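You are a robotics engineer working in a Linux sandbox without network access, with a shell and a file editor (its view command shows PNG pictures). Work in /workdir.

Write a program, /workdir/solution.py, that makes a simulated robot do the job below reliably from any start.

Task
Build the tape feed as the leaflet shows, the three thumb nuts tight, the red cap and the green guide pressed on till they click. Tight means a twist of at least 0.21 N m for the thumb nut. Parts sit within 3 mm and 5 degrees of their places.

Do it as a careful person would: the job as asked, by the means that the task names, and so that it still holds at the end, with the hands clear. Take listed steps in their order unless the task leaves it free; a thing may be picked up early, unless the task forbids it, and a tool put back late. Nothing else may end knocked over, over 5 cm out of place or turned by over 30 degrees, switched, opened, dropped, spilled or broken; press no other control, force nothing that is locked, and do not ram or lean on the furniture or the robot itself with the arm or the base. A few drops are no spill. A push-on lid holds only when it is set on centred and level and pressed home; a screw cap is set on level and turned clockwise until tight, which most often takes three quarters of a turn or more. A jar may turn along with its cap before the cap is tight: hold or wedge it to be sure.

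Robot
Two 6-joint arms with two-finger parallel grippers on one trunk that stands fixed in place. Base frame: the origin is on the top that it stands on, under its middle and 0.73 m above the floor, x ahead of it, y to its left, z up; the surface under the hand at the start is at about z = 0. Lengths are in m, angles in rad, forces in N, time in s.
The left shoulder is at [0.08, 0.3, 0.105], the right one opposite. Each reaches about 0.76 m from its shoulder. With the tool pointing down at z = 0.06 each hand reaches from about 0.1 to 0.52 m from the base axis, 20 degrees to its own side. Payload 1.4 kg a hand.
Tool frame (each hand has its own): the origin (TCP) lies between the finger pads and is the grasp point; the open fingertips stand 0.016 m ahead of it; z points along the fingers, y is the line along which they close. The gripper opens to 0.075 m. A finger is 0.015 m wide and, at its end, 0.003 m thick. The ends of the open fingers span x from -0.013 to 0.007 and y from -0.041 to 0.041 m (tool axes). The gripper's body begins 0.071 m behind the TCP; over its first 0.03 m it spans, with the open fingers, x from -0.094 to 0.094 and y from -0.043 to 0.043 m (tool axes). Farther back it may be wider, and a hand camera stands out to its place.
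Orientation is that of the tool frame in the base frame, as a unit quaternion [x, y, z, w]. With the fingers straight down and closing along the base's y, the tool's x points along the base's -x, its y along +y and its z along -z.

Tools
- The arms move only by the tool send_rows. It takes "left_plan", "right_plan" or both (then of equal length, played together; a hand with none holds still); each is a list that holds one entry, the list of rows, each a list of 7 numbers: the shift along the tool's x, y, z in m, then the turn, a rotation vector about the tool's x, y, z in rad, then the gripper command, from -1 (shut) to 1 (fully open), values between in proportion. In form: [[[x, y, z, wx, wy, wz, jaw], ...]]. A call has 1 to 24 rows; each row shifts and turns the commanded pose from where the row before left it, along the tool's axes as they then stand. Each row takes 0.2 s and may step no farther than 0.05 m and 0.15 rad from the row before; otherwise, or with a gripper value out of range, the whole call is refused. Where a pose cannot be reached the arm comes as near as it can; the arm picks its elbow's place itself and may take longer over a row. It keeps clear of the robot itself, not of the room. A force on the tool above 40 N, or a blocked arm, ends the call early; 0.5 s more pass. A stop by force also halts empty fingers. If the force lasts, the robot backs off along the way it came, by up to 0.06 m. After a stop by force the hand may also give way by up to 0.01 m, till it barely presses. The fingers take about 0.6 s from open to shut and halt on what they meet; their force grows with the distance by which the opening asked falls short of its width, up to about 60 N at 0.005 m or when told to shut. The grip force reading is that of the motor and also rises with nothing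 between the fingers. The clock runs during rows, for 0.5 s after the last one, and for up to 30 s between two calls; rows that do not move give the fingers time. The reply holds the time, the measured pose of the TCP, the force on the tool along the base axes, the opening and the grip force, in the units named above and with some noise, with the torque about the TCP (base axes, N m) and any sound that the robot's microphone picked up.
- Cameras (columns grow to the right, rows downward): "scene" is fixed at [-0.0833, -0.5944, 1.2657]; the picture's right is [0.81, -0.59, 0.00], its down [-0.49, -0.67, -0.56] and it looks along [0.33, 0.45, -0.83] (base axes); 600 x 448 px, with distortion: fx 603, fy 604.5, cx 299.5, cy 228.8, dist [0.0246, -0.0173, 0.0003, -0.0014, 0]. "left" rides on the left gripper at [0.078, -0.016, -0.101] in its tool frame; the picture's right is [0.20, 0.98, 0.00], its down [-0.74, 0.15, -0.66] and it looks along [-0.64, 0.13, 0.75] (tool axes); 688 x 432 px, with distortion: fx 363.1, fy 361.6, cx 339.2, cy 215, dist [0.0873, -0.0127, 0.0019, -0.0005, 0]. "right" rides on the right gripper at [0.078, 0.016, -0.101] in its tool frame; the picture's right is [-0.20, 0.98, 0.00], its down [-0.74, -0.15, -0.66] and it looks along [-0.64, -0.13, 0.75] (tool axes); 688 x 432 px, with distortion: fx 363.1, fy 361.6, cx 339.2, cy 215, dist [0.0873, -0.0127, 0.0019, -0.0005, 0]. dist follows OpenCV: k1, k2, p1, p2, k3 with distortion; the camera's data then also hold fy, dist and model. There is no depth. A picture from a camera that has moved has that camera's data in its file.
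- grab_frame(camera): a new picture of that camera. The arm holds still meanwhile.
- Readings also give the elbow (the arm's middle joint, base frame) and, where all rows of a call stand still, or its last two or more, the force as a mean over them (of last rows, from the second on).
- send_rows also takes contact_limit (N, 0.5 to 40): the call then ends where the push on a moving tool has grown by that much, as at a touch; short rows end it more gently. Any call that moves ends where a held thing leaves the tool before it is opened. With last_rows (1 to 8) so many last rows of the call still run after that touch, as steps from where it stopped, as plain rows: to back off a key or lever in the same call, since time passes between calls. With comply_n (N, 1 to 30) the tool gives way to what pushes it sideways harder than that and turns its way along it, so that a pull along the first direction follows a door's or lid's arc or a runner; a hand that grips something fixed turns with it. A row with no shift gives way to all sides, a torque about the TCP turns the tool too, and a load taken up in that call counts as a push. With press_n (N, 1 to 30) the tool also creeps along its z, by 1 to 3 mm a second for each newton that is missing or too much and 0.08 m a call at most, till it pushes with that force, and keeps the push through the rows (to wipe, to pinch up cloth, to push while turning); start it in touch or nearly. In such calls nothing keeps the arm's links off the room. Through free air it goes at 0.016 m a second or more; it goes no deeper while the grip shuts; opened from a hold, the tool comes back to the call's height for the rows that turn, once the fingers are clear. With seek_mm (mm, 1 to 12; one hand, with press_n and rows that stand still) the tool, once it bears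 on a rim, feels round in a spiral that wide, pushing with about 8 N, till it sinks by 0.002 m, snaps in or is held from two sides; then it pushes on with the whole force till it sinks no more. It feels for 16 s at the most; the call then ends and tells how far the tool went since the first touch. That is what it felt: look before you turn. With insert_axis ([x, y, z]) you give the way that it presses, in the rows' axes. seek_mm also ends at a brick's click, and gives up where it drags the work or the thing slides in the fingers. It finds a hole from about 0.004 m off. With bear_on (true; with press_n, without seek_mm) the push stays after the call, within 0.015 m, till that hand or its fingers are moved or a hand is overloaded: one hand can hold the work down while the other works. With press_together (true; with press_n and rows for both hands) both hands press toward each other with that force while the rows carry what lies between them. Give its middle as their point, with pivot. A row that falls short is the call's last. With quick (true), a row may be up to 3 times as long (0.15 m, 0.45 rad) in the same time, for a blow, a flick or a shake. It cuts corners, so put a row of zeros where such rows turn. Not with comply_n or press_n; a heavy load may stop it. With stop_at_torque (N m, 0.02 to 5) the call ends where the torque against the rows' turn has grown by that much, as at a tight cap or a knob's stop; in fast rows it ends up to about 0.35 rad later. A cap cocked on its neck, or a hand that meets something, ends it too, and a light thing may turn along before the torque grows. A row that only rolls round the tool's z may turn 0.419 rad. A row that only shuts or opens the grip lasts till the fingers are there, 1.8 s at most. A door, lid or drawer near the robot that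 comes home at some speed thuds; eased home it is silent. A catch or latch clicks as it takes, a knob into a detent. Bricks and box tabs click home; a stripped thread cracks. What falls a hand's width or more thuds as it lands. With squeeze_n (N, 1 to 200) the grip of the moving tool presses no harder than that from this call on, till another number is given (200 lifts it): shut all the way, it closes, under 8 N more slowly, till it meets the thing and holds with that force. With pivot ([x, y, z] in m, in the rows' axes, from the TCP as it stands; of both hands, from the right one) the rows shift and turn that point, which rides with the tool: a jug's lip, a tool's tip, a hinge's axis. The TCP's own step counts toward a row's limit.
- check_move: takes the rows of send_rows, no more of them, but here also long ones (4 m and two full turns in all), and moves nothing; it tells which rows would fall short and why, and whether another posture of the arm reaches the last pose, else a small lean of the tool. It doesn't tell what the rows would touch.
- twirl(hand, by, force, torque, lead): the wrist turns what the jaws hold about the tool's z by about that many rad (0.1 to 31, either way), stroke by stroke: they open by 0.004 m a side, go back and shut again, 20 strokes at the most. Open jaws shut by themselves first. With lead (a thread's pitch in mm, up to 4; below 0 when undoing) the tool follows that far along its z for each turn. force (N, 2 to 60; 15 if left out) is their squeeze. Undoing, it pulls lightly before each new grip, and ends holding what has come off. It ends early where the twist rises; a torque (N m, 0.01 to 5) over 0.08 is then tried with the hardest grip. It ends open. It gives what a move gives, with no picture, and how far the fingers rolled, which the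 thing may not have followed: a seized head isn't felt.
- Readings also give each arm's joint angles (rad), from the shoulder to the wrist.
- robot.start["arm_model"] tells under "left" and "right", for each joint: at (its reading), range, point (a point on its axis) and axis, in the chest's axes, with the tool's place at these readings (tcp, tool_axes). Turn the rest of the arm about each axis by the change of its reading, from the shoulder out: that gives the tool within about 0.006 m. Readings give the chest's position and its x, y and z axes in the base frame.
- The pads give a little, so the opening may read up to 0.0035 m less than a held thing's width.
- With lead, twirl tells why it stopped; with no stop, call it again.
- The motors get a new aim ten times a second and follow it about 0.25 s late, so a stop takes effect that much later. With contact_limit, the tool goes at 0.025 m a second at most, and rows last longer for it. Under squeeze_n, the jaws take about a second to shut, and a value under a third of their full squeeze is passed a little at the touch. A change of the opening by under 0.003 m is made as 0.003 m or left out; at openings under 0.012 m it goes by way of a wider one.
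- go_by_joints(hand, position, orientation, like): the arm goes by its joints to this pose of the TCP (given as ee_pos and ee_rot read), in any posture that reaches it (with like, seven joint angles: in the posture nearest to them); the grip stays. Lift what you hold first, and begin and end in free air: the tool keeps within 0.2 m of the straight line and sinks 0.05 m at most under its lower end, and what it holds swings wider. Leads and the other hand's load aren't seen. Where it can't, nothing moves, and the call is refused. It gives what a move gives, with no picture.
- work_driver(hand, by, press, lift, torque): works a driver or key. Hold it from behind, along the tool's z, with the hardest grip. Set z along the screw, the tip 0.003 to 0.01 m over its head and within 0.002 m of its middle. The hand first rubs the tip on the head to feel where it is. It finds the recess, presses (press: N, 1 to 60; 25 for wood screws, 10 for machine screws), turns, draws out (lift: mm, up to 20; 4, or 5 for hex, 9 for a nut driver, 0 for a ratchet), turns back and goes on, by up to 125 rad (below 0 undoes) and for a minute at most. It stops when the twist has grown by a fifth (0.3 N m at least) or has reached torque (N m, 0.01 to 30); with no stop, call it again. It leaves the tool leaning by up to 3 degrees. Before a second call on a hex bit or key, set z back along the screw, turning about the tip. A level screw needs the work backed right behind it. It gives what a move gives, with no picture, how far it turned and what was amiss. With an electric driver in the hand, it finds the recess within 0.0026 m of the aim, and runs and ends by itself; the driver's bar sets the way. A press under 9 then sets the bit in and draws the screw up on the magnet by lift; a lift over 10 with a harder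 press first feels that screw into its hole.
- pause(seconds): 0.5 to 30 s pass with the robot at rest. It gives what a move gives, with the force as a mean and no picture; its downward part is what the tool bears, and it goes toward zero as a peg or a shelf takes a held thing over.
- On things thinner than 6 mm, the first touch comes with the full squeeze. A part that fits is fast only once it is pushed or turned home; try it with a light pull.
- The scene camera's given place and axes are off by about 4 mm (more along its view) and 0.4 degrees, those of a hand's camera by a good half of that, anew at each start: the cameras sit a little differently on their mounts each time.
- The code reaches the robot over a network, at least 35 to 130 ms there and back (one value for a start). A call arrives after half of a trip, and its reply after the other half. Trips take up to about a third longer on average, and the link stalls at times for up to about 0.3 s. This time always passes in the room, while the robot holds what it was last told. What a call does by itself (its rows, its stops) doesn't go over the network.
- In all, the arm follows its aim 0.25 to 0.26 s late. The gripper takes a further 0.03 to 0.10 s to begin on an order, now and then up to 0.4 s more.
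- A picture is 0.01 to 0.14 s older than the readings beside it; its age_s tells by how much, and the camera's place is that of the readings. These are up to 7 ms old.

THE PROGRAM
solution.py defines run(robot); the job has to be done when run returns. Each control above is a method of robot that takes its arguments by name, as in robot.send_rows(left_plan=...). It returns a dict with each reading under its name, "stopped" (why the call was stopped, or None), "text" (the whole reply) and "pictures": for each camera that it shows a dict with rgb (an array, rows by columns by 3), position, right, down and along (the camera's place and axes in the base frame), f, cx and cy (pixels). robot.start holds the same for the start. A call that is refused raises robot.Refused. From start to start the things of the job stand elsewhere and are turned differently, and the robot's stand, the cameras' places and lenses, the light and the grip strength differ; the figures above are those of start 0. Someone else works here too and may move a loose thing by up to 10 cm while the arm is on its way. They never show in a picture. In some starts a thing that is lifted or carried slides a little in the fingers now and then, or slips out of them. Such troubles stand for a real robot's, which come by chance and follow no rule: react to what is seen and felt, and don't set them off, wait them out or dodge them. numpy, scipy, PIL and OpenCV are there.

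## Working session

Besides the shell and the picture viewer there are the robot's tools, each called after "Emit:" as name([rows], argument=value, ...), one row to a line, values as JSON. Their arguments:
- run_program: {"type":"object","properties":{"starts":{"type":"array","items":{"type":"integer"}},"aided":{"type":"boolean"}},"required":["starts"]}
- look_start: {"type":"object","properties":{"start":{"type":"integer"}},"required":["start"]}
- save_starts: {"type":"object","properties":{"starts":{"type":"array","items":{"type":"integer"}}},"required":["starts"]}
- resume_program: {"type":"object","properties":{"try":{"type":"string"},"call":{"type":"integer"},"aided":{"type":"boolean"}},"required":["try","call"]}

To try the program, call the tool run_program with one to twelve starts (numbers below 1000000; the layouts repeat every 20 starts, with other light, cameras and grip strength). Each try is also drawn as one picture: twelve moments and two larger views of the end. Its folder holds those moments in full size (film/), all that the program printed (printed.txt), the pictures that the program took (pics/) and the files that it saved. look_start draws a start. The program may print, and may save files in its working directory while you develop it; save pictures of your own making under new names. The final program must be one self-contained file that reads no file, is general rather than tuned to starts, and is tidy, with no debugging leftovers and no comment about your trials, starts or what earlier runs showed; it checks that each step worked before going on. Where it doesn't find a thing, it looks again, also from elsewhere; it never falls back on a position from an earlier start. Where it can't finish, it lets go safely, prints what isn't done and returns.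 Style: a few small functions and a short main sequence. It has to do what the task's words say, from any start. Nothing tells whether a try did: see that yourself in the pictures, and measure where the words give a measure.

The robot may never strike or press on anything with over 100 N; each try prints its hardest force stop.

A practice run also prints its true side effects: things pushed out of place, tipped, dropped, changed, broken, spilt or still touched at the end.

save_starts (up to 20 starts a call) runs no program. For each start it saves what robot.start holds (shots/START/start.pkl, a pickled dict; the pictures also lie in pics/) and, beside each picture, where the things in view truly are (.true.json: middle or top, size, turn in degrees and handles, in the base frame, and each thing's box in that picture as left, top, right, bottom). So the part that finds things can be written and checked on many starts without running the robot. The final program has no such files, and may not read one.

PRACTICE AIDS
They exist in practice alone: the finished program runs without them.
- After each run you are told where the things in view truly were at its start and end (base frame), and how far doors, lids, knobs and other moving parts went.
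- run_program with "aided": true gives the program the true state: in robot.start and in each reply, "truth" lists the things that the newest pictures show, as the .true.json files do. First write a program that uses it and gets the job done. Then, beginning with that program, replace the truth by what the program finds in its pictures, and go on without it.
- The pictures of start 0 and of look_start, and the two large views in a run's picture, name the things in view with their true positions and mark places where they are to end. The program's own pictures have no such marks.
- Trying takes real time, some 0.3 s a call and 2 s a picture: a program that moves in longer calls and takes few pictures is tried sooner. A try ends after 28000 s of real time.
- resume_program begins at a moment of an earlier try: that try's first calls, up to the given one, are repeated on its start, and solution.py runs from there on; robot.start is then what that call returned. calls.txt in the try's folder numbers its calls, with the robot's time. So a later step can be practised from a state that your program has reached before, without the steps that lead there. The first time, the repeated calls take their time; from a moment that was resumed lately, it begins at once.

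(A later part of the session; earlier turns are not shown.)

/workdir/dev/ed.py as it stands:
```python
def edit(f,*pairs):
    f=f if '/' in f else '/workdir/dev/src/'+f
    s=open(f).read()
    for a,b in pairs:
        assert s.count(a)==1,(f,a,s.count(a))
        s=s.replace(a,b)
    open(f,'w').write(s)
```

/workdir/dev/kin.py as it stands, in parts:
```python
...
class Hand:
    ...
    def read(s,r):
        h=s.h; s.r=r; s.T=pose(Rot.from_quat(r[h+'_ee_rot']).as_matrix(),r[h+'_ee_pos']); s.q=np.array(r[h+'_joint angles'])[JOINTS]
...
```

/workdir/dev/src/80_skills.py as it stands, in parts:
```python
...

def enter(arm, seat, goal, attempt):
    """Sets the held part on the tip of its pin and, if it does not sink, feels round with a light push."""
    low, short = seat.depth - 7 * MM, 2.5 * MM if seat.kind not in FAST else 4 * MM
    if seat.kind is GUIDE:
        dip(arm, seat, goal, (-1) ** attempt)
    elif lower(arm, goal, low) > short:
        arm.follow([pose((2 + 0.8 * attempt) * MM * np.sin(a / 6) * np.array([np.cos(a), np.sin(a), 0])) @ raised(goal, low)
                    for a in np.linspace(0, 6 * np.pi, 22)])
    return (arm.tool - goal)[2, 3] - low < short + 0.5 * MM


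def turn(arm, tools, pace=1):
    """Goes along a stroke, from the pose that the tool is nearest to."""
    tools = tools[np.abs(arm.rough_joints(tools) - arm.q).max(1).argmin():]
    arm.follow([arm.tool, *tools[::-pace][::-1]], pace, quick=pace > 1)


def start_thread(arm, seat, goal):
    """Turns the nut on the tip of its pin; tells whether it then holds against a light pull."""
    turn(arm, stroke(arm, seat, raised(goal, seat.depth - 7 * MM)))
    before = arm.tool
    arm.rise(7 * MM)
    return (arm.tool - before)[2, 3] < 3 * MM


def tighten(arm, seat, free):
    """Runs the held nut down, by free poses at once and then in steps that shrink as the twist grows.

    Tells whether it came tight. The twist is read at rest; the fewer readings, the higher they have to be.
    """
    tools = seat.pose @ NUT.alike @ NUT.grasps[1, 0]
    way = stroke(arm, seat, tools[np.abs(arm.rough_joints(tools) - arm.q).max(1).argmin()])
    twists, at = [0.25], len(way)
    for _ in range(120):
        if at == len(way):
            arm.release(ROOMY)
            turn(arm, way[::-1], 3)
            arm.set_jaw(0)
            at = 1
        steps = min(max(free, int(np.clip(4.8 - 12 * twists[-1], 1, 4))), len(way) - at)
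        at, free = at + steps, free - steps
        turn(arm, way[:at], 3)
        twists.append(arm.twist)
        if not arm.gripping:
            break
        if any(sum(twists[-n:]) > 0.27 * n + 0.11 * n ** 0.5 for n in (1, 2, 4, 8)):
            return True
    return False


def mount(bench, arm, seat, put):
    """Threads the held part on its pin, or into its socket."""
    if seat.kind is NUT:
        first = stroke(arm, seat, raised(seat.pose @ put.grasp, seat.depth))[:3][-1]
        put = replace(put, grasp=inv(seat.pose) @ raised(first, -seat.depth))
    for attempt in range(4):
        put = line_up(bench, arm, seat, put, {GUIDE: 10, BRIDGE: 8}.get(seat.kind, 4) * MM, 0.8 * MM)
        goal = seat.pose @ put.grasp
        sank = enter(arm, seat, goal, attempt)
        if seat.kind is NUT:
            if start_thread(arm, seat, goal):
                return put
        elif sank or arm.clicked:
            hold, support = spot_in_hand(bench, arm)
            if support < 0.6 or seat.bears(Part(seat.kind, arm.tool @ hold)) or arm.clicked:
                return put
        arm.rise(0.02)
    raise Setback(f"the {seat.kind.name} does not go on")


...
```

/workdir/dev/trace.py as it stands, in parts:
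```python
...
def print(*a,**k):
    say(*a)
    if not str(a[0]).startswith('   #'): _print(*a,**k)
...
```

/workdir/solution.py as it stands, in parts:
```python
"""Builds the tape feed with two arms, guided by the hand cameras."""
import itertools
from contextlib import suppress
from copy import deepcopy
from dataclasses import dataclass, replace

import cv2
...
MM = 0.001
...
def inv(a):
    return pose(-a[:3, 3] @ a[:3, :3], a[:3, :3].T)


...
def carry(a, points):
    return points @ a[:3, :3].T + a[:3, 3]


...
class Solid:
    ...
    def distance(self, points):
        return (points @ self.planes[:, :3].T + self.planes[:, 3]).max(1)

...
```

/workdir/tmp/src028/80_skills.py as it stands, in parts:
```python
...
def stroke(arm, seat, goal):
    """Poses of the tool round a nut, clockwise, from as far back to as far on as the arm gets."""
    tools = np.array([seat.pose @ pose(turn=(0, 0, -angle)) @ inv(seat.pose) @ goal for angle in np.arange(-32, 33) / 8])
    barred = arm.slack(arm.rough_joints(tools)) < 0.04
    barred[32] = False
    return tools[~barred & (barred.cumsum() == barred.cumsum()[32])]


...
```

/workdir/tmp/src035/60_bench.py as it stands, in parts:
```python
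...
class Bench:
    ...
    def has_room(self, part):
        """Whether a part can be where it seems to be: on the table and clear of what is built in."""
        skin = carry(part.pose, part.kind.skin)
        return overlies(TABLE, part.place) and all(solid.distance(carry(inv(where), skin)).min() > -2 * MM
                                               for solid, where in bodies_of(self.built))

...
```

View /workdir/tmp/a.png

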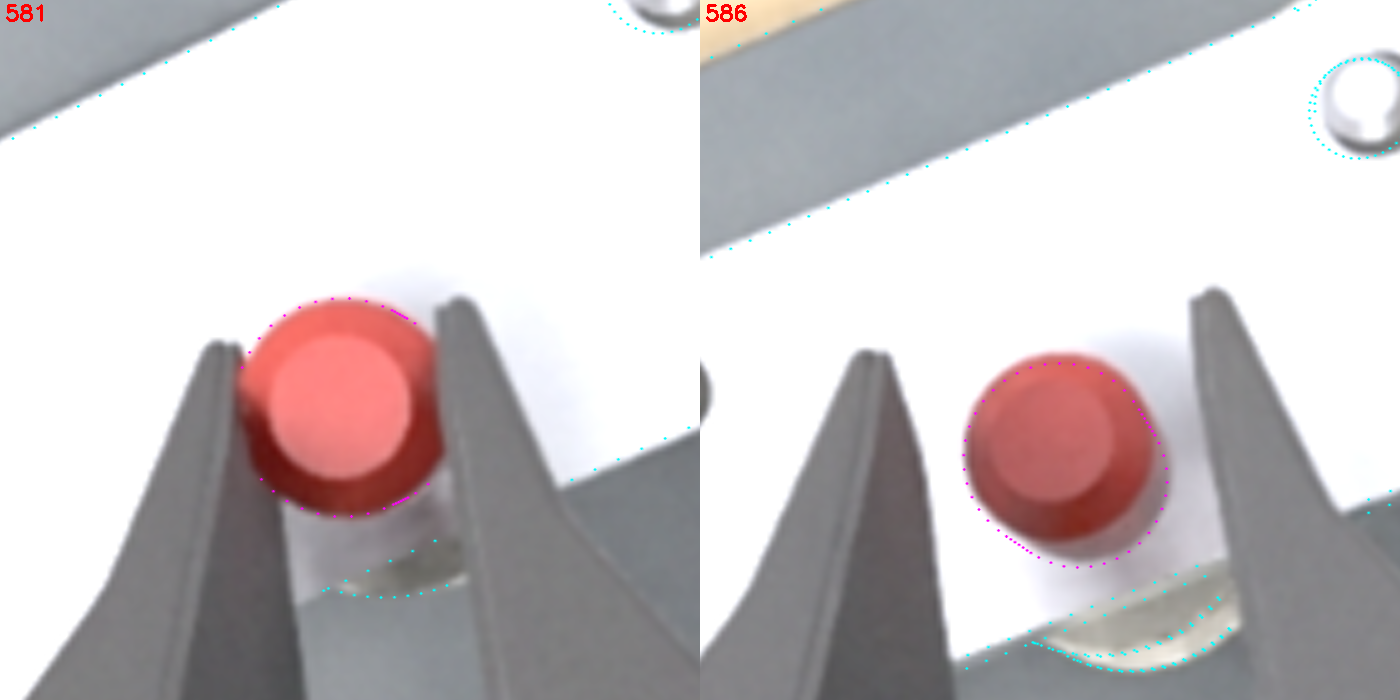

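```bash
cd /workdir; python3 - <<'EOF'
import glob,re,numpy as np
rows=[]
for f in sorted(glob.glob('runs/03[2-7]_*/log.txt')):
    for l in open(f):
        m=re.match(r'  #\d+ tight (\w+) (\[.*\])',l)
        if m:
            t=eval(m.group(2)); rows.append((f[5:18],m.group(1),len(t),np.median(t[:max(1,len(t)//2)]) if t else 0,t[-5:]))
print(len(rows),sum(r[1]=='True' for r in rows))
ok=[r for r in rows if r[1]=='True']
print('base',np.percentile([r[3] for r in ok],[0,5,50,95,100]))
print('peak',np.percentile([max(r[4]) for r in ok],[0,5,50,95,100]))
for r in sorted(ok,key=lambda r:max(r[4])-r[3])[:12]: print(r)
for r in rows:
    if r[1]!='True': print(r)
EOF
grep -h "Setback" runs/03[3457]_*/printed.txt | sed 's/stopped in row [0-9]* ([a-z]* hand): //' | cut -c1-70 | sort | uniq -c | sort -rn
```

```text
144 144
base [-0.02     0.00575  0.02     0.04     0.14   ]
peak [0.35 0.38 0.44 0.56 0.71]
('036_start327/', 'True', 20, np.float64(0.03), [0.09, 0.19, 0.31, 0.35, 0.35])
('036_start1017', 'True', 20, np.float64(0.02), [0.14, 0.29, 0.33, 0.36, 0.35])
('037_start405/', 'True', 21, np.float64(0.02), [0.24, 0.27, 0.29, 0.36, 0.34])
('034_start210/', 'True', 20, np.float64(0.035), [-0.01, 0.09, 0.13, 0.34, 0.38])
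('034_start204/', 'True', 19, np.float64(0.02), [0.03, 0.09, 0.25, 0.37, 0.33])
('034_start200/', 'True', 19, np.float64(0.05), [0.04, 0.04, 0.08, 0.31, 0.4])
('033_start183/', 'True', 21, np.float64(0.025), [0.12, 0.24, 0.25, 0.38, 0.38])
('033_start198/', 'True', 21, np.float64(0.015), [0.03, 0.2, 0.32, 0.35, 0.37])
('033_start190/', 'True', 19, np.float64(0.01), [0.01, 0.07, 0.16, 0.33, 0.37])
('034_start203/', 'True', 20, np.float64(0.02), [0.11, 0.17, 0.26, 0.35, 0.38])
('034_start205/', 'True', 20, np.float64(0.03), [0.01, 0.11, 0.25, 0.23, 0.39])
('037_start404/', 'True', 20, np.float64(0.03), [0.03, 0.13, 0.15, 0.35, 0.39])
     11 Setback: the bridge does not go on.
      5 Setback: the green guide is not home.
      4 Setback: the spacer does not lie as expected.
      4 Setback: the red cap is not home.
      2 Setback: the held thing left the tool; the commanded pose is now the m
      2 Setback: the brake ring does not lie as expected.
      1 Setback: the sleeve does not lie as expected.
      1 Setback: the rubber roller does not lie as expected.
      1 Setback: the platter does not lie as expected.
      1 Setback: the guide roller is not in the fingers.
      1 Setback: the bridge is not home.
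      1 Setback: the brake ring is not in the fingers.
```

```bash
cd /workdir/dev; PYTHONPATH=. python3 - <<'EOF'
from ed import edit
edit('80_skills.py',
('def enter(arm, seat, goal, attempt):','def enter(arm, seat, goal, misses):'),
('(-1) ** attempt)','(-1) ** misses)'),
('(2 + 0.8 * attempt)','(2 + 0.8 * misses)'),
('    for attempt in range(4):','    for misses in range(4):'),
('enter(arm, seat, goal, attempt)\n        if','enter(arm, seat, goal, misses)\n        if'),
('def turn(arm, tools, pace=1):','def wind(arm, tools, pace=1):'),
('    turn(arm, stroke(','    wind(arm, stroke('),
('turn(arm, way[::-1], 3)','wind(arm, way[::-1], 3)'),
('turn(arm, way[:at], 3)','wind(arm, way[:at], 3)'))
edit('60_bench.py',('''and all(solid.distance(carry(inv(where), skin)).min() > -2 * MM
                                               for''','''and all(solid.distance(carry(inv(where), skin)).min() > -2 * MM
                                                   for'''))
EOF
cd ..; cat dev/build.sh; dev/build.sh; grep -n -B3 -A2 "^# ------" solution.py | cut -c1-100; python3 -m pyflakes solution.py 2>&1 | head; python3 -m pycodestyle --max-line-length=132 solution.py 2>&1 | head; awk '{ if (length($0)>125) c++; if (length($0)>m) m=length($0)} END {print c, m}' solution.py
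```

```text
#!/bin/bash
# build.sh [tail files...]  -> solution.py
cd /workdir; cat dev/src/*.py "$@" > solution.py
11-from scipy.spatial import ConvexHull
12-from scipy.spatial.transform import Rotation
13-
14:# ---------------------------------------------------------------- poses and solids
15-
16-MM = 0.001
--
176-
177-
178-
179:# ---------------------------------------------------------------- the work and the hand, in mm
180-
181-# Colours as log(red / green), log(blue / green) and log brightness against the wood.
--
297-        return self.pose[:3, 3]
298-
299-
300:# ---------------------------------------------------------------- pictures
301-
302-
--
424-    return np.diag(np.r_[np.broadcast_to(mm, 3) * MM, np.broadcast_to(degrees, 3) * DEG] ** 2)
425-
426-
427:# ---------------------------------------------------------------- the arms
428-
429-OPEN = 0.075
--
713-            yield self.snap()
714-        self.play([self.overview(70)])
715-
716:# ---------------------------------------------------------------- finding the things
717-
718-
--
921-    return found
922-
923-
924:# ---------------------------------------------------------------- what is where
925-
926-TIPS = np.vstack([solid.skin(3 * MM) for solid in FINGERS[1][:2]])
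--
1032-                self.loose.append(part)
1033-
1034-
1035:# ---------------------------------------------------------------- planning
1036-
1037-ROOMY, TIGHT, LET_GO = 16 * MM, 10 * MM, 7 * MM         # by how much the jaws are wider than t
--
1182-    return best
1183-
1184-
1185:# ---------------------------------------------------------------- handling
1186-
1187-FREE_RUN = 240      # poses of a stroke, an eighth of a radian apart, that a nut just started s
--
1530-    yield
1531-
1532-
1533:# ---------------------------------------------------------------- the job
1534-
1535-
python3.13: No module named pyflakes
python3.13: No module named pycodestyle
7 132
```

```bash
cd /workdir/dev; python3 - <<'EOF'
import glob
fs=sorted(glob.glob('src/*.py'))
for i,f in enumerate(fs):
    t=open(f).read().strip('\n')+'\n'
    if i==0: t=t.replace('"""Builds the tape feed with two arms, guided by the hand cameras."""','''"""Builds the tape feed with two arms, guided by the hand cameras.

A survey finds the base plate and the loose parts by fitting their shapes to the pictures. Then, step by step of the
leaflet, a part is gripped, measured in the fingers, threaded on its pin, driven home and checked on its seat. Whatever
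goes wrong is a Setback, after which the step is planned anew from what is seen.
"""''')
    else: t=('\n' if i==1 else '\n\n')+t
    open(f,'w').write(t)
EOF
cd ..; dev/build.sh; python3 - <<'EOF'
import ast,re,collections
s=open('/workdir/solution.py').read(); t=ast.parse(s)
names=set()
for n in ast.walk(t):
    if isinstance(n,(ast.FunctionDef,ast.ClassDef)): names.add(n.name)
    if isinstance(n,ast.Name) and isinstance(n.ctx,ast.Store): names.add(n.id)
    if isinstance(n,ast.Attribute) and isinstance(n.ctx,ast.Store): names.add(n.attr)
    if isinstance(n,ast.alias): names.add(n.asname or n.name)
print([n for n in names if len(re.findall(r'\b'+re.escape(n)+r'\b',s))<2])
print('triple blanks',len(re.findall(r'\n\n\n\n',s)),'lines',s.count('\n'))
print(sorted(((n.end_lineno-n.lineno+1,n.name) for n in ast.walk(t) if isinstance(n,ast.FunctionDef)),reverse=True)[:6])
EOF
grep -n -i -E "open\(|pickle|truth|debug|trial|start [0-9]" solution.py; head -22 solution.py; python3 dev/smoke.py 034_start200 60 2>&1 | head -4; cp solution.py tmp/solution_038.py; rm -rf tmp/src038; cp -r dev/src tmp/src038
```

```text
['__post_init__', 'run']
triple blanks 0 lines 1632
[(33, 'plan'), (31, 'travel'), (27, 'review'), (24, 'stance'), (23, 'tighten'), (23, 'find_fixture')]
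"""Builds the tape feed with two arms, guided by the hand cameras.

A survey finds the base plate and the loose parts by fitting their shapes to the pictures. Then, step by step of the
leaflet, a part is gripped, measured in the fingers, threaded on its pin, driven home and checked on its seat. Whatever
goes wrong is a Setback, after which the step is planned anew from what is seen.
"""
import itertools
from contextlib import suppress
from copy import deepcopy
from dataclasses import dataclass, replace

import cv2
import numpy as np
from numpy.linalg import norm
from scipy.optimize import least_squares
from scipy.spatial import ConvexHull
from scipy.spatial.transform import Rotation

# ---------------------------------------------------------------- poses and solids

MM = 0.001
DEG = np.pi / 180
Setback: the spacer does not lie as expected.
smoke ok
```

Emit:
run_program(starts=[2001,2002,2003,2005,2006,2008,2012,2013,2014,2016,2018,2019])

```text
start 2001: the program ran to its end; ended at 1287 s after 566 calls; force stops 0; side effects: none; picture: runs/038_start2001/film.png
truly, at the start (base frame, m): brake ring middle [0.448, 0.3, 0.014], turned 87.0 degrees; reel platter middle [0.313, 0.409, 0.019], turned -166.0 degrees; reel cover middle [0.465, 0.415, 0.024], turned -90.0 degrees; brass spacer middle [0.51, -0.04, 0.014], turned 155.0 degrees; guide roller middle [0.3, -0.223, 0.022], turned -7.0 degrees; brass spacer middle [0.487, 0.25, 0.014], turned -27.0 degrees; rubber roller middle [0.31, -0.082, 0.022], turned -19.0 degrees; brass spacer middle [0.462, -0.04, 0.014], turned 122.0 degrees; guide roller middle [0.269, -0.146, 0.022], turned 19.0 degrees; pillar sleeve middle [0.495, -0.11, 0.034], turned -90.0 degrees; pillar sleeve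 middle [0.495, -0.17, 0.034], turned -90.0 degrees; roller bridge middle [0.42, -0.17, 0.029], turned -90.0 degrees; thumb nut middle [0.465, 0.03, 0.016], turned -90.0 degrees; thumb nut middle [0.506, 0.168, 0.016], turned -9.0 degrees; thumb nut middle [0.523, 0.52, 0.016], turned -159.0 degrees; oil cap middle [0.57, -0.282, 0.008], turned 89.0 degrees
truly, at the end (base frame, m): reel platter middle [0.335, 0.253, 0.04], turned -166.0 degrees; small tape reel middle [0.336, 0.252, 0.043], turned 40.0 degrees; reel cover middle [0.335, 0.253, 0.055], turned -121.0 degrees; rubber roller middle [0.324, 0.098, 0.045], turned 11.0 degrees; pillar sleeve middle [0.335, 0.027, 0.04], turned -60.0 degrees; pillar sleeve middle [0.336, 0.168, 0.04], turned -43.0 degrees; roller bridge middle [0.335, 0.096, 0.063], turned -90.0 degrees; thumb nut middle [0.335, 0.167, 0.074], turned 88.0 degrees; thumb nut middle [0.335, 0.253, 0.077], turned -60.0 degrees; thumb nut middle [0.335, 0.027, 0.074], turned 137.0 degrees; oil cap middle [0.324, 0.097, 0.075], turned 177.0 degrees; tape guide middle [0.335, -0.007, 0.041], turned -90.0 degrees; tape feed base middle [0.335, 0.145, 0.044], turned -90.0 degrees
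Setback: the red cap is not home.
The tape feed is built.

start 2002: the program ran to its end; ended at 1295 s after 587 calls; force stops 0; side effects: none; picture: runs/038_start2002/film.png
truly, at the start (base frame, m): brake ring middle [0.451, 0.261, 0.014], turned -147.0 degrees; reel platter middle [0.258, 0.384, 0.019], turned -96.0 degrees; small tape reel middle [0.434, 0.548, 0.019], turned 127.0 degrees; reel cover middle [0.435, 0.37, 0.024], turned 149.0 degrees; brass spacer middle [0.475, 0.098, 0.014], turned 171.0 degrees; guide roller middle [0.301, -0.32, 0.022], turned -114.0 degrees; brass spacer middle [0.512, 0.051, 0.014], turned -16.0 degrees; rubber roller middle [0.323, -0.13, 0.022], turned -15.0 degrees; brass spacer middle [0.502, 0.172, 0.014], turned 61.0 degrees; guide roller middle [0.259, -0.13, 0.022], turned -17.0 degrees; pillar sleeve middle [0.351, -0.202, 0.028], turned 162.0 degrees; pillar sleeve middle [0.369, -0.166, 0.028], turned 53.0 degrees; roller bridge middle [0.42, -0.22, 0.029], turned -90.0 degrees; thumb nut middle [0.443, -0.013, 0.016], turned -144.0 degrees; thumb nut middle [0.439, -0.11, 0.016], turned 142.0 degrees; oil cap middle [0.371, -0.305, 0.017], turned -9.0 degrees
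truly, at the end (base frame, m): reel platter middle [0.335, 0.203, 0.04], turned -125.0 degrees; small tape reel middle [0.334, 0.203, 0.043], turned 92.0 degrees; reel cover middle [0.335, 0.203, 0.055], turned 134.0 degrees; rubber roller middle [0.324, 0.048, 0.045], turned -60.0 degrees; brass spacer middle [0.325, 0.047, 0.026], turned 75.0 degrees; pillar sleeve middle [0.336, 0.117, 0.04], turned 10.0 degrees; roller bridge middle [0.335, 0.048, 0.063], turned -90.0 degrees; thumb nut middle [0.335, 0.117, 0.074], turned 37.0 degrees; thumb nut middle [0.335, -0.023, 0.074], turned 92.0 degrees; thumb nut middle [0.335, 0.203, 0.077], turned -54.0 degrees; tape guide middle [0.335, -0.057, 0.041], turned -91.0 degrees
Setback: the thumb nut does not lie as expected.
Setback: the thumb nut does not lie as expected.
Setback: stopped in row 5 (right hand): the held thing left the tool; the commanded pose is now the measured one.
Setback: the red cap is not in the fingers.
The tape feed is built.

start 2003: the program ran to its end; ended at 1225 s after 542 calls; force stops 0; side effects: none; picture: runs/038_start2003/film.png
truly, at the start (base frame, m): brake ring middle [0.443, 0.318, 0.014], turned 149.0 degrees; reel platter middle [0.211, 0.456, 0.019], turned -69.0 degrees; small tape reel middle [0.19, 0.665, 0.016], turned -177.0 degrees; reel cover middle [0.415, 0.465, 0.024], turned -90.0 degrees; brass spacer middle [0.375, 0.101, 0.014], turned 9.0 degrees; guide roller middle [0.318, -0.19, 0.022], turned -90.0 degrees; brass spacer middle [0.442, 0.215, 0.014], turned -63.0 degrees; rubber roller middle [0.204, -0.096, 0.022], turned -175.0 degrees; brass spacer middle [0.461, 0.069, 0.014], turned -117.0 degrees; guide roller middle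 [0.285, -0.115, 0.022], turned -90.0 degrees; pillar sleeve middle [0.308, -0.079, 0.028], turned -4.0 degrees; pillar sleeve middle [0.42, -0.08, 0.034], turned -114.0 degrees; roller bridge middle [0.37, -0.12, 0.029], turned -90.0 degrees; thumb nut middle [0.264, -0.019, 0.016], turned -118.0 degrees; thumb nut middle [0.391, 0.052, 0.016], turned -84.0 degrees; thumb nut middle [0.208, 0.567, 0.016], turned -135.0 degrees
truly, at the end (base frame, m): reel platter middle [0.285, 0.303, 0.04], turned -131.0 degrees; small tape reel middle [0.285, 0.303, 0.043], turned -25.0 degrees; reel cover middle [0.284, 0.303, 0.055], turned -74.0 degrees; guide roller middle [0.296, 0.112, 0.045], turned -42.0 degrees; rubber roller middle [0.274, 0.147, 0.045], turned -68.0 degrees; pillar sleeve middle [0.285, 0.217, 0.04], turned 41.0 degrees; pillar sleeve middle [0.285, 0.076, 0.04], turned -98.0 degrees; roller bridge middle [0.285, 0.146, 0.063], turned -90.0 degrees; thumb nut middle [0.285, 0.077, 0.074], turned 57.0 degrees; thumb nut middle [0.285, 0.217, 0.074], turned 97.0 degrees; thumb nut middle [0.285, 0.303, 0.077], turned 145.0 degrees; oil cap middle [0.274, 0.147, 0.075], turned 31.0 degrees; tape guide middle [0.285, 0.043, 0.041], turned -88.0 degrees; tape feed base middle [0.285, 0.195, 0.044], turned -90.0 degrees; tape feed board middle [0.338, 0.195, 0.014], turned -90.0 degrees
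Setback: stopped in row 5 (left hand): the held thing left the tool; the commanded pose is now the measured one.
Setback: the thumb nut is not in the fingers.
Setback: the red cap does not lie as expected.
Setback: the red cap does not lie as expected.
The tape feed is built.

start 2005: the program ran to its end; ended at 1347 s after 598 calls; force stops 0; side effects: none; picture: runs/038_start2005/film.png
truly, at the start (base frame, m): brake ring middle [0.434, 0.206, 0.014], turned -164.0 degrees; reel platter middle [0.27, 0.365, 0.019], turned -90.0 degrees; small tape reel middle [0.386, 0.526, 0.019], turned 172.0 degrees; reel cover middle [0.415, 0.365, 0.024], turned -90.0 degrees; brass spacer middle [0.384, 0.157, 0.014], turned -55.0 degrees; brass spacer middle [0.441, 0.117, 0.014], turned -5.0 degrees; rubber roller middle [0.22, -0.163, 0.022], turned 128.0 degrees; brass spacer middle [0.403, 0.286, 0.014], turned -156.0 degrees; guide roller middle [0.211, -0.106, 0.022], turned -96.0 degrees; pillar sleeve middle [0.303, -0.181, 0.028], turned -91.0 degrees; pillar sleeve middle [0.44, -0.137, 0.034], turned -20.0 degrees; roller bridge middle [0.37, -0.22, 0.029], turned -90.0 degrees; thumb nut middle [0.445, -0.01, 0.016], turned 29.0 degrees; thumb nut middle [0.389, -0.093, 0.016], turned -57.0 degrees; oil cap middle [0.449, -0.373, 0.017], turned 115.0 degrees; tape guide middle [0.222, -0.342, 0.018], turned 33.0 degrees
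truly, at the end (base frame, m): reel platter middle [0.284, 0.203, 0.04], turned -60.0 degrees; small tape reel middle [0.284, 0.203, 0.043], turned -175.0 degrees; reel cover middle [0.285, 0.204, 0.055], turned -90.0 degrees; rubber roller middle [0.274, 0.047, 0.045], turned 114.0 degrees; pillar sleeve middle [0.285, 0.118, 0.04], turned -59.0 degrees; pillar sleeve middle [0.285, -0.023, 0.04], turned -13.0 degrees; roller bridge middle [0.285, 0.048, 0.063], turned -90.0 degrees; thumb nut middle [0.285, 0.203, 0.077], turned -163.0 degrees; thumb nut middle [0.285, -0.023, 0.074], turned 126.0 degrees; thumb nut middle [0.285, 0.117, 0.074], turned 14.0 degrees; oil cap middle [0.274, 0.047, 0.075], turned 100.0 degrees; tape guide middle [0.285, -0.057, 0.041], turned -90.0 degrees
The tape feed is built.

start 2006: the program ran to its end; ended at 1275 s after 569 calls; force stops 0; side effects: none; picture: runs/038_start2006/film.png
truly, at the start (base frame, m): brake ring middle [0.465, 0.309, 0.014], turned 170.0 degrees; reel platter middle [0.32, 0.415, 0.019], turned -90.0 degrees; small tape reel middle [0.443, 0.561, 0.019], turned 30.0 degrees; reel cover middle [0.465, 0.415, 0.024], turned -90.0 degrees; brass spacer middle [0.492, 0.182, 0.014], turned 65.0 degrees; guide roller middle [0.416, -0.298, 0.022], turned -84.0 degrees; brass spacer middle [0.443, 0.154, 0.014], turned 180.0 degrees; rubber roller middle [0.335, -0.095, 0.022], turned -90.0 degrees; brass spacer middle [0.467, 0.069, 0.014], turned -90.0 degrees; guide roller middle [0.277, -0.085, 0.022], turned -125.0 degrees; pillar sleeve middle [0.485, -0.179, 0.034], turned 59.0 degrees; pillar sleeve middle [0.374, -0.156, 0.028], turned 57.0 degrees; roller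 bridge middle [0.42, -0.17, 0.029], turned -90.0 degrees; thumb nut middle [0.483, 0.135, 0.016], turned -1.0 degrees; thumb nut middle [0.385, -0.067, 0.016], turned 150.0 degrees; thumb nut middle [0.244, 0.555, 0.012], turned 120.0 degrees
truly, at the end (base frame, m): reel platter middle [0.335, 0.253, 0.04], turned -105.0 degrees; small tape reel middle [0.335, 0.253, 0.043], turned -33.0 degrees; reel cover middle [0.335, 0.253, 0.055], turned -91.0 degrees; brass spacer middle [0.325, 0.097, 0.026], turned 65.0 degrees; guide roller middle [0.346, 0.062, 0.045], turned -40.0 degrees; rubber roller middle [0.324, 0.098, 0.045], turned -89.0 degrees; guide roller middle [0.346, 0.132, 0.045], turned -141.0 degrees; pillar sleeve middle [0.335, 0.168, 0.04], turned 148.0 degrees; pillar sleeve middle [0.334, 0.027, 0.04], turned 26.0 degrees; roller bridge middle [0.335, 0.097, 0.063], turned -90.0 degrees; thumb nut middle [0.335, 0.253, 0.077], turned -64.0 degrees; thumb nut middle [0.335, 0.167, 0.074], turned -5.0 degrees; thumb nut middle [0.335, 0.027, 0.074], turned 167.0 degrees; oil cap middle [0.324, 0.097, 0.075], turned 84.0 degrees; tape guide middle [0.335, -0.007, 0.041], turned -90.0 degrees
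Setback: the green guide is not home.
Setback: stopped in row 4 (right hand): the held thing left the tool; the commanded pose is now the measured one.
Setback: the red cap is not in the fingers.
The tape feed is built.

start 2008: the program ran to its end; ended at 1282 s after 569 calls; force stops 0; side effects: none; picture: runs/038_start2008/film.png
truly, at the start (base frame, m): brake ring middle [0.43, 0.237, 0.014], turned 50.0 degrees; reel platter middle [0.27, 0.365, 0.019], turned -90.0 degrees; small tape reel middle [0.251, 0.567, 0.018], turned 90.0 degrees; reel cover middle [0.417, 0.377, 0.024], turned 83.0 degrees; brass spacer middle [0.456, 0.124, 0.014], turned -13.0 degrees; guide roller middle [0.228, -0.298, 0.022], turned 123.0 degrees; brass spacer middle [0.395, -0.069, 0.014], turned -165.0 degrees; rubber roller middle [0.24, -0.18, 0.022], turned -10.0 degrees; brass spacer middle [0.46, 0.169, 0.014], turned 135.0 degrees; guide roller middle [0.311, -0.161, 0.022], turned 93.0 degrees; pillar sleeve middle [0.452, -0.137, 0.034], turned 23.0 degrees; roller bridge middle [0.37, -0.22, 0.029], turned -90.0 degrees; thumb nut middle [0.39, 0.034, 0.016], turned 12.0 degrees; thumb nut middle [0.315, -0.118, 0.016], turned -176.0 degrees; thumb nut middle [0.208, 0.482, 0.016], turned -169.0 degrees; oil cap middle [0.466, -0.211, 0.023], turned 46.0 degrees
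truly, at the end (base frame, m): reel platter middle [0.285, 0.203, 0.04], turned -149.0 degrees; small tape reel middle [0.286, 0.203, 0.043], turned 57.0 degrees; reel cover middle [0.285, 0.203, 0.055], turned 84.0 degrees; rubber roller middle [0.274, 0.047, 0.045], turned 5.0 degrees; brass spacer middle [0.274, 0.047, 0.026], turned -178.0 degrees; guide roller middle [0.296, 0.012, 0.045], turned 107.0 degrees; pillar sleeve middle [0.285, -0.023, 0.04], turned 69.0 degrees; roller bridge middle [0.284, 0.046, 0.063], turned -90.0 degrees; thumb nut middle [0.285, 0.117, 0.074], turned -6.0 degrees; thumb nut middle [0.285, -0.023, 0.074], turned 2.0 degrees; thumb nut middle [0.285, 0.203, 0.077], turned 94.0 degrees; oil cap middle [0.274, 0.047, 0.075], turned 45.0 degrees; tape guide middle [0.285, -0.057, 0.041], turned -90.0 degrees
Setback: the thumb nut does not lie as expected.
The tape feed is built.

start 2012: the program ran to its end; ended at 1151 s after 527 calls; force stops 0; side effects: none; picture: runs/038_start2012/film.png
truly, at the start (base frame, m): brake ring middle [0.412, 0.078, 0.014], turned -61.0 degrees; reel platter middle [0.254, 0.356, 0.019], turned -96.0 degrees; small tape reel middle [0.395, 0.497, 0.019], turned -108.0 degrees; reel cover middle [0.415, 0.365, 0.024], turned -90.0 degrees; brass spacer middle [0.406, 0.026, 0.014], turned -27.0 degrees; guide roller middle [0.366, -0.349, 0.022], turned -29.0 degrees; brass spacer middle [0.434, -0.016, 0.014], turned 112.0 degrees; rubber roller middle [0.225, -0.222, 0.022], turned -100.0 degrees; brass spacer middle [0.423, 0.269, 0.014], turned 178.0 degrees; guide roller middle [0.281, -0.148, 0.022], turned 129.0 degrees; pillar sleeve middle [0.231,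 -0.171, 0.028], turned -149.0 degrees; pillar sleeve middle [0.457, -0.131, 0.034], turned 65.0 degrees; roller bridge middle [0.37, -0.22, 0.029], turned -90.0 degrees; thumb nut middle [0.39, -0.032, 0.016], turned -160.0 degrees; thumb nut middle [0.382, -0.092, 0.016], turned 64.0 degrees; oil cap middle [0.442, -0.331, 0.017], turned -141.0 degrees
truly, at the end (base frame, m): reel platter middle [0.285, 0.203, 0.04], turned -142.0 degrees; small tape reel middle [0.285, 0.203, 0.043], turned -143.0 degrees; reel cover middle [0.285, 0.203, 0.055], turned -91.0 degrees; rubber roller middle [0.274, 0.047, 0.045], turned 5.0 degrees; pillar sleeve middle [0.284, -0.023, 0.04], turned -137.0 degrees; pillar sleeve middle [0.285, 0.118, 0.04], turned 124.0 degrees; roller bridge middle [0.285, 0.048, 0.063], turned -90.0 degrees; thumb nut middle [0.285, 0.117, 0.074], turned 20.0 degrees; thumb nut middle [0.285, -0.023, 0.074], turned -122.0 degrees; thumb nut middle [0.285, 0.203, 0.077], turned -2.0 degrees; oil cap middle [0.274, 0.047, 0.075], turned -154.0 degrees; tape guide middle [0.285, -0.057, 0.041], turned -90.0 degrees
The tape feed is built.

start 2013: the program ran to its end; ended at 1153 s after 521 calls; force stops 0; side effects: none; picture: runs/038_start2013/film.png
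truly, at the start (base frame, m): brake ring middle [0.454, 0.274, 0.014], turned -177.0 degrees; reel platter middle [0.32, 0.365, 0.019], turned -90.0 degrees; small tape reel middle [0.464, 0.502, 0.019], turned 79.0 degrees; reel cover middle [0.465, 0.365, 0.024], turned -90.0 degrees; guide roller middle [0.287, -0.363, 0.022], turned 171.0 degrees; brass spacer middle [0.511, 0.183, 0.014], turned 165.0 degrees; brass spacer middle [0.503, 0.05, 0.014], turned 28.0 degrees; guide roller middle [0.332, -0.234, 0.022], turned 35.0 degrees; pillar sleeve middle [0.258, -0.24, 0.028], turned 149.0 degrees; pillar sleeve middle [0.47, -0.182, 0.034], turned 116.0 degrees; roller bridge middle [0.42, -0.22, 0.029], turned -90.0 degrees; thumb nut middle [0.489, 0.118, 0.016], turned 43.0 degrees; thumb nut middle [0.297, 0.56, 0.016], turned 126.0 degrees; oil cap middle [0.485, -0.367, 0.017], turned -137.0 degrees; tape guide middle [0.352, -0.292, 0.018], turned 81.0 degrees; tape feed base middle [0.335, 0.095, 0.044], turned -90.0 degrees
truly, at the end (base frame, m): reel platter middle [0.335, 0.203, 0.04], turned -120.0 degrees; small tape reel middle [0.334, 0.203, 0.043], turned 55.0 degrees; reel cover middle [0.335, 0.203, 0.055], turned -123.0 degrees; brass spacer middle [0.324, 0.047, 0.026], turned -157.0 degrees; rubber roller middle [0.325, 0.047, 0.045], turned 40.0 degrees; pillar sleeve middle [0.334, -0.023, 0.04], turned -134.0 degrees; pillar sleeve middle [0.335, 0.117, 0.04], turned -153.0 degrees; roller bridge middle [0.335, 0.048, 0.063], turned -90.0 degrees; thumb nut middle [0.335, -0.023, 0.074], turned 165.0 degrees; thumb nut middle [0.335, 0.117, 0.074], turned -133.0 degrees; thumb nut middle [0.335, 0.203, 0.077], turned 19.0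 degrees; oil cap middle [0.324, 0.047, 0.075], turned -18.0 degrees; tape guide middle [0.335, -0.057, 0.041], turned -91.0 degrees
Setback: the reel does not lie as expected.
Setback: the reel does not lie as expected.
The tape feed is built.

start 2014: the program ran to its end; ended at 1371 s after 612 calls; force stops 0; side effects: none; picture: runs/038_start2014/film.png
truly, at the start (base frame, m): brake ring middle [0.387, 0.242, 0.014], turned 112.0 degrees; reel platter middle [0.27, 0.465, 0.019], turned -90.0 degrees; small tape reel middle [0.338, 0.631, 0.019], turned -171.0 degrees; reel cover middle [0.415, 0.465, 0.024], turned -90.0 degrees; brass spacer middle [0.376, 0.126, 0.014], turned -122.0 degrees; guide roller middle [0.357, -0.268, 0.022], turned 102.0 degrees; brass spacer middle [0.461, 0.148, 0.014], turned -118.0 degrees; brass spacer middle [0.389, 0.178, 0.014], turned -179.0 degrees; guide roller middle [0.268, -0.125, 0.022], turned -162.0 degrees; pillar sleeve middle [0.236, -0.072, 0.028], turned 143.0 degrees; roller bridge middle [0.37, -0.12, 0.029], turned -90.0 degrees; thumb nut middle [0.45, 0.069, 0.016], turned 139.0 degrees; thumb nut middle [0.446, -0.016, 0.016], turned 2.0 degrees; thumb nut middle [0.235, 0.642, 0.016], turned 109.0 degrees; oil cap middle [0.411, -0.31, 0.009], turned 36.0 degrees; tape guide middle [0.298, -0.291, 0.012], turned -130.0 degrees
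truly, at the end (base frame, m): reel platter middle [0.285, 0.303, 0.04], turned -89.0 degrees; small tape reel middle [0.285, 0.303, 0.043], turned 145.0 degrees; reel cover middle [0.284, 0.303, 0.055], turned -78.0 degrees; brass spacer middle [0.274, 0.147, 0.026], turned -123.0 degrees; guide roller middle [0.296, 0.112, 0.045], turned -94.0 degrees; rubber roller middle [0.273, 0.147, 0.045], turned 16.0 degrees; brass spacer middle [0.296, 0.182, 0.026], turned -150.0 degrees; guide roller middle [0.296, 0.182, 0.045], turned -117.0 degrees; pillar sleeve middle [0.284, 0.217, 0.04], turned 134.0 degrees; pillar sleeve middle [0.284, 0.078, 0.04], turned 143.0 degrees; roller bridge middle [0.284, 0.147, 0.063], turned -90.0 degrees; thumb nut middle [0.285, 0.217, 0.074], turned -44.0 degrees; thumb nut middle [0.285, 0.077, 0.074], turned -41.0 degrees; thumb nut middle [0.285, 0.303, 0.077], turned 9.0 degrees; oil cap middle [0.274, 0.147, 0.075], turned -114.0 degrees; tape guide middle [0.285, 0.043, 0.041], turned -90.0 degrees
Setback: stopped in row 10 (right hand): the held thing left the tool; the commanded pose is now the measured one.
Setback: the green guide is not in the fingers.
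Setback: the green guide is not home.
Setback: the red cap does not lie as expected.
The tape feed is built.

start 2016: the program ran to its end; ended at 1233 s after 545 calls; force stops 0; side effects: none; picture: runs/038_start2016/film.png
truly, at the start (base frame, m): brake ring middle [0.458, 0.056, 0.014], turned 162.0 degrees; reel platter middle [0.29, 0.321, 0.019], turned -178.0 degrees; small tape reel middle [0.428, 0.45, 0.019], turned 83.0 degrees; reel cover middle [0.465, 0.315, 0.024], turned -90.0 degrees; guide roller middle [0.273, -0.451, 0.014], turned -176.0 degrees; brass spacer middle [0.478, -0.031, 0.014], turned -51.0 degrees; rubber roller middle [0.237, -0.154, 0.018], turned 174.0 degrees; brass spacer middle [0.455, 0.239, 0.014], turned -64.0 degrees; guide roller middle [0.287, -0.216, 0.022], turned -159.0 degrees; pillar sleeve middle [0.464, -0.248, 0.034], turned 168.0 degrees; pillar sleeve middle [0.251, -0.276, 0.028], turned -173.0 degrees; roller bridge middle [0.42, -0.27, 0.029], turned -90.0 degrees; thumb nut middle [0.412, -0.166, 0.016], turned -103.0 degrees; thumb nut middle [0.472, -0.109, 0.016], turned 69.0 degrees; thumb nut middle [0.33, 0.463, 0.016], turned 66.0 degrees; oil cap middle [0.511, -0.184, 0.023], turned -45.0 degrees
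truly, at the end (base frame, m): reel platter middle [0.335, 0.153, 0.04], turned 167.0 degrees; small tape reel middle [0.334, 0.154, 0.043], turned 10.0 degrees; reel cover middle [0.335, 0.154, 0.055], turned -105.0 degrees; rubber roller middle [0.325, -0.002, 0.045], turned 114.0 degrees; pillar sleeve middle [0.335, 0.067, 0.04], turned 153.0 degrees; roller bridge middle [0.336, -0.002, 0.063], turned -90.0 degrees; thumb nut middle [0.335, -0.073, 0.074], turned -54.0 degrees; thumb nut middle [0.335, 0.067, 0.074], turned 100.0 degrees; thumb nut middle [0.335, 0.153, 0.077], turned -43.0 degrees; oil cap middle [0.324, -0.003, 0.075], turned -13.0 degrees; tape guide middle [0.335, -0.107, 0.041], turned -91.0 degrees
The tape feed is built.

start 2018: the program ran to its end; ended at 1256 s after 567 calls; force stops 0; side effects: none; picture: runs/038_start2018/film.png
truly, at the start (base frame, m): brake ring middle [0.493, 0.367, 0.014], turned 149.0 degrees; reel platter middle [0.237, 0.526, 0.017], turned -156.0 degrees; small tape reel middle [0.438, 0.646, 0.019], turned -86.0 degrees; reel cover middle [0.465, 0.465, 0.024], turned -90.0 degrees; brass spacer middle [0.429, 0.172, 0.014], turned 10.0 degrees; guide roller middle [0.438, -0.261, 0.022], turned -96.0 degrees; brass spacer middle [0.486, 0.024, 0.014], turned -137.0 degrees; rubber roller middle [0.234, 0.091, 0.017], turned -47.0 degrees; brass spacer middle [0.435, 0.356, 0.014], turned 168.0 degrees; guide roller middle [0.335, -0.115, 0.022], turned -90.0 degrees; pillar sleeve middle [0.495, -0.132, 0.034], turned -143.0 degrees; pillar sleeve middle [0.278, -0.133, 0.028], turned 180.0 degrees; roller bridge middle [0.42, -0.12, 0.029], turned -90.0 degrees; thumb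 nut middle [0.444, 0.274, 0.016], turned 180.0 degrees; thumb nut middle [0.499, 0.148, 0.016], turned 55.0 degrees; oil cap middle [0.573, -0.07, 0.008], turned 101.0 degrees
truly, at the end (base frame, m): reel platter middle [0.335, 0.303, 0.04], turned 98.0 degrees; small tape reel middle [0.334, 0.303, 0.043], turned -161.0 degrees; reel cover middle [0.334, 0.303, 0.055], turned -105.0 degrees; rubber roller middle [0.323, 0.147, 0.045], turned 180.0 degrees; pillar sleeve middle [0.334, 0.077, 0.04], turned -82.0 degrees; pillar sleeve middle [0.335, 0.217, 0.04], turned -120.0 degrees; roller bridge middle [0.335, 0.146, 0.063], turned -90.0 degrees; thumb nut middle [0.335, 0.217, 0.074], turned -28.0 degrees; thumb nut middle [0.335, 0.077, 0.074], turned -153.0 degrees; thumb nut middle [0.335, 0.303, 0.077], turned -108.0 degrees; oil cap middle [0.324, 0.147, 0.075], turned -114.0 degrees; tape guide middle [0.335, 0.043, 0.041], turned -91.0 degrees; tape feed base middle [0.335, 0.195, 0.044], turned -90.0 degrees; tape feed board middle [0.388, 0.195, 0.014], turned -90.0 degrees
Setback: the green guide is not home.
Setback: the red cap is not home.
The tape feed is built.

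start 2019: the program ran to its end; ended at 1343 s after 593 calls; force stops 0; side effects: none; picture: runs/038_start2019/film.png
truly, at the start (base frame, m): brake ring middle [0.49, 0.296, 0.014], turned 60.0 degrees; reel platter middle [0.273, 0.432, 0.019], turned 86.0 degrees; reel cover middle [0.465, 0.415, 0.024], turned -90.0 degrees; brass spacer middle [0.503, 0.178, 0.014], turned -162.0 degrees; guide roller middle [0.341, -0.281, 0.022], turned 23.0 degrees; brass spacer middle [0.511, 0.002, 0.014], turned 103.0 degrees; rubber roller middle [0.318, -0.113, 0.022], turned 136.0 degrees; brass spacer middle [0.454, -0.023, 0.014], turned -4.0 degrees; guide roller middle [0.271, -0.173, 0.022], turned 129.0 degrees; pillar sleeve middle [0.375, -0.117, 0.028], turned 38.0 degrees; pillar sleeve middle [0.375, -0.192, 0.028], turned -174.0 degrees; roller bridge middle [0.42, -0.17, 0.029], turned -90.0 degrees; thumb nut middle [0.434, 0.046, 0.016], turned -26.0 degrees; thumb nut middle [0.47, -0.065, 0.016], turned 72.0 degrees; thumb nut middle [0.495, 0.541, 0.016], turned 176.0 degrees; oil cap middle [0.468, -0.262, 0.023], turned -74.0 degrees
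truly, at the end (base frame, m): reel platter middle [0.335, 0.253, 0.04], turned 69.0 degrees; small tape reel middle [0.335, 0.253, 0.043], turned 90.0 degrees; reel cover middle [0.335, 0.253, 0.055], turned -77.0 degrees; guide roller middle [0.346, 0.062, 0.045], turned 141.0 degrees; rubber roller middle [0.325, 0.097, 0.045], turned 120.0 degrees; brass spacer middle [0.324, 0.097, 0.026], turned 162.0 degrees; pillar sleeve middle [0.336, 0.167, 0.04], turned 82.0 degrees; pillar sleeve middle [0.334, 0.027, 0.04], turned -128.0 degrees; roller bridge middle [0.334, 0.096, 0.063], turned -90.0 degrees; thumb nut middle [0.335, 0.253, 0.077], turned -68.0 degrees; thumb nut middle [0.335, 0.027, 0.074], turned 116.0 degrees; thumb nut middle [0.335, 0.167, 0.074], turned -149.0 degrees; oil cap middle [0.324, 0.097, 0.075], turned -74.0 degrees; tape guide middle [0.335, -0.007, 0.041], turned -89.0 degrees; tape feed base middle [0.335, 0.145, 0.044], turned -90.0 degrees
The tape feed is built.
```

```bash
cd /workdir; tail -32 runs/038_start2002/calls.txt | cut -c1-200; ls runs/038_start2002/pics/*.png | tail -8; cat dev/pv.py
```

```text
556 1235.4 s go_by_joints
557 1236.2 s go_by_joints
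558 1237.8 s send_rows
559 1239.8 s send_rows
560 1240.9 s go_by_joints
561 1243.3 s send_rows
562 1243.4 s grab_frame
563 1245.4 s go_by_joints
564 1247.7 s send_rows
565 1247.8 s grab_frame
566 1250.6 s send_rows
567 1253.0 s send_rows
568 1254.2 s send_rows
569 1256.0 s send_rows
570 1256.8 s go_by_joints
571 1262.7 s send_rows
572 1264.1 s send_rows
573 1264.2 s grab_frame
574 1266.7 s send_rows
575 1269.1 s send_rows
576 1271.5 s send_rows
577 1273.5 s send_rows
578 1273.8 s grab_frame
579 1277.1 s send_rows
580 1278.0 s go_by_joints
581 1279.6 s send_rows
582 1281.2 s send_rows
583 1281.2 s grab_frame
584 1283.1 s send_rows
585 1283.9 s go_by_joints
586 1290.4 s send_rows
587 1295.4 s send_rows
runs/038_start2002/pics/598_right.png
runs/038_start2002/pics/603_right.png
runs/038_start2002/pics/607_right.png
runs/038_start2002/pics/619_right.png
runs/038_start2002/pics/622_right.png
runs/038_start2002/pics/631_right.png
runs/038_start2002/pics/636_right.png
runs/038_start2002/pics/641_right.png
# usage: pv.py run n n n ... : plain pictures of a run by picture number
import cv2,numpy as np,glob,sys,os
run=glob.glob('/workdir/runs/'+sys.argv[1]+'*')[0]; ims=[]
os.path.exists('/workdir/tmp/a.png') and os.remove('/workdir/tmp/a.png')
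for n in sys.argv[2:]:
    f=glob.glob(f'{run}/pics/{int(n):03d}_*.png')[0]
    im=cv2.imread(f); im=(255*(im/255)**.75).astype(np.uint8)[:350].copy(); cv2.putText(im,f.split('/')[-1],(5,20),0,.6,(0,0,255),2); ims.append(im)
ims+=[ims[0]*0]*(len(ims)%2)
cv2.imwrite('/workdir/tmp/a.png',np.vstack([np.hstack(ims[i:i+2]) for i in range(0,len(ims),2)]))
```

View /workdir/runs/038_start2002/film.png

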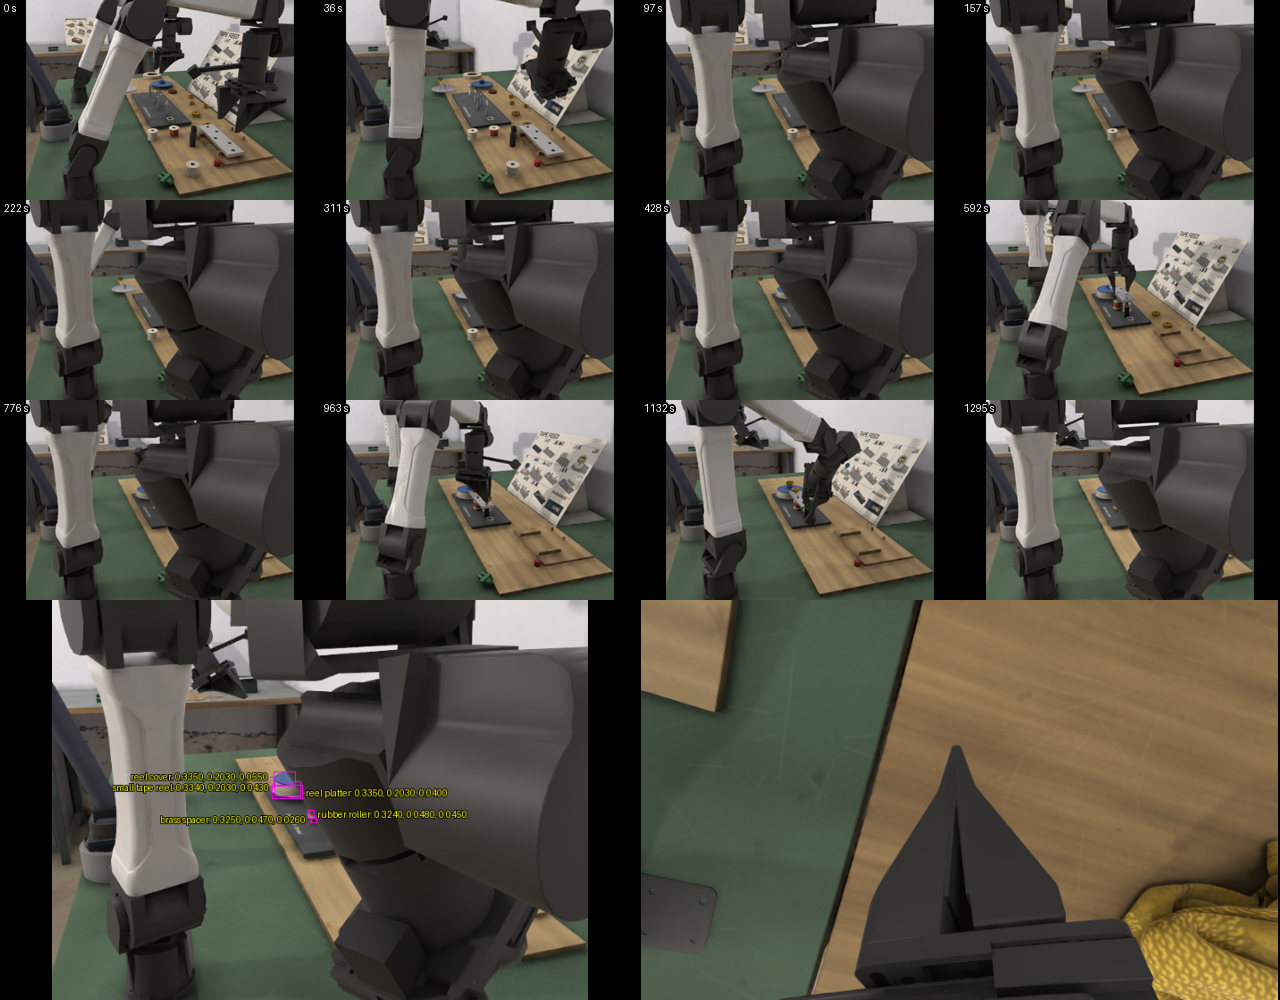

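```bash
cd /workdir; python3 dev/pv.py 038_start2002 607 619 622 631 636 641
```

```text
(no output)
```

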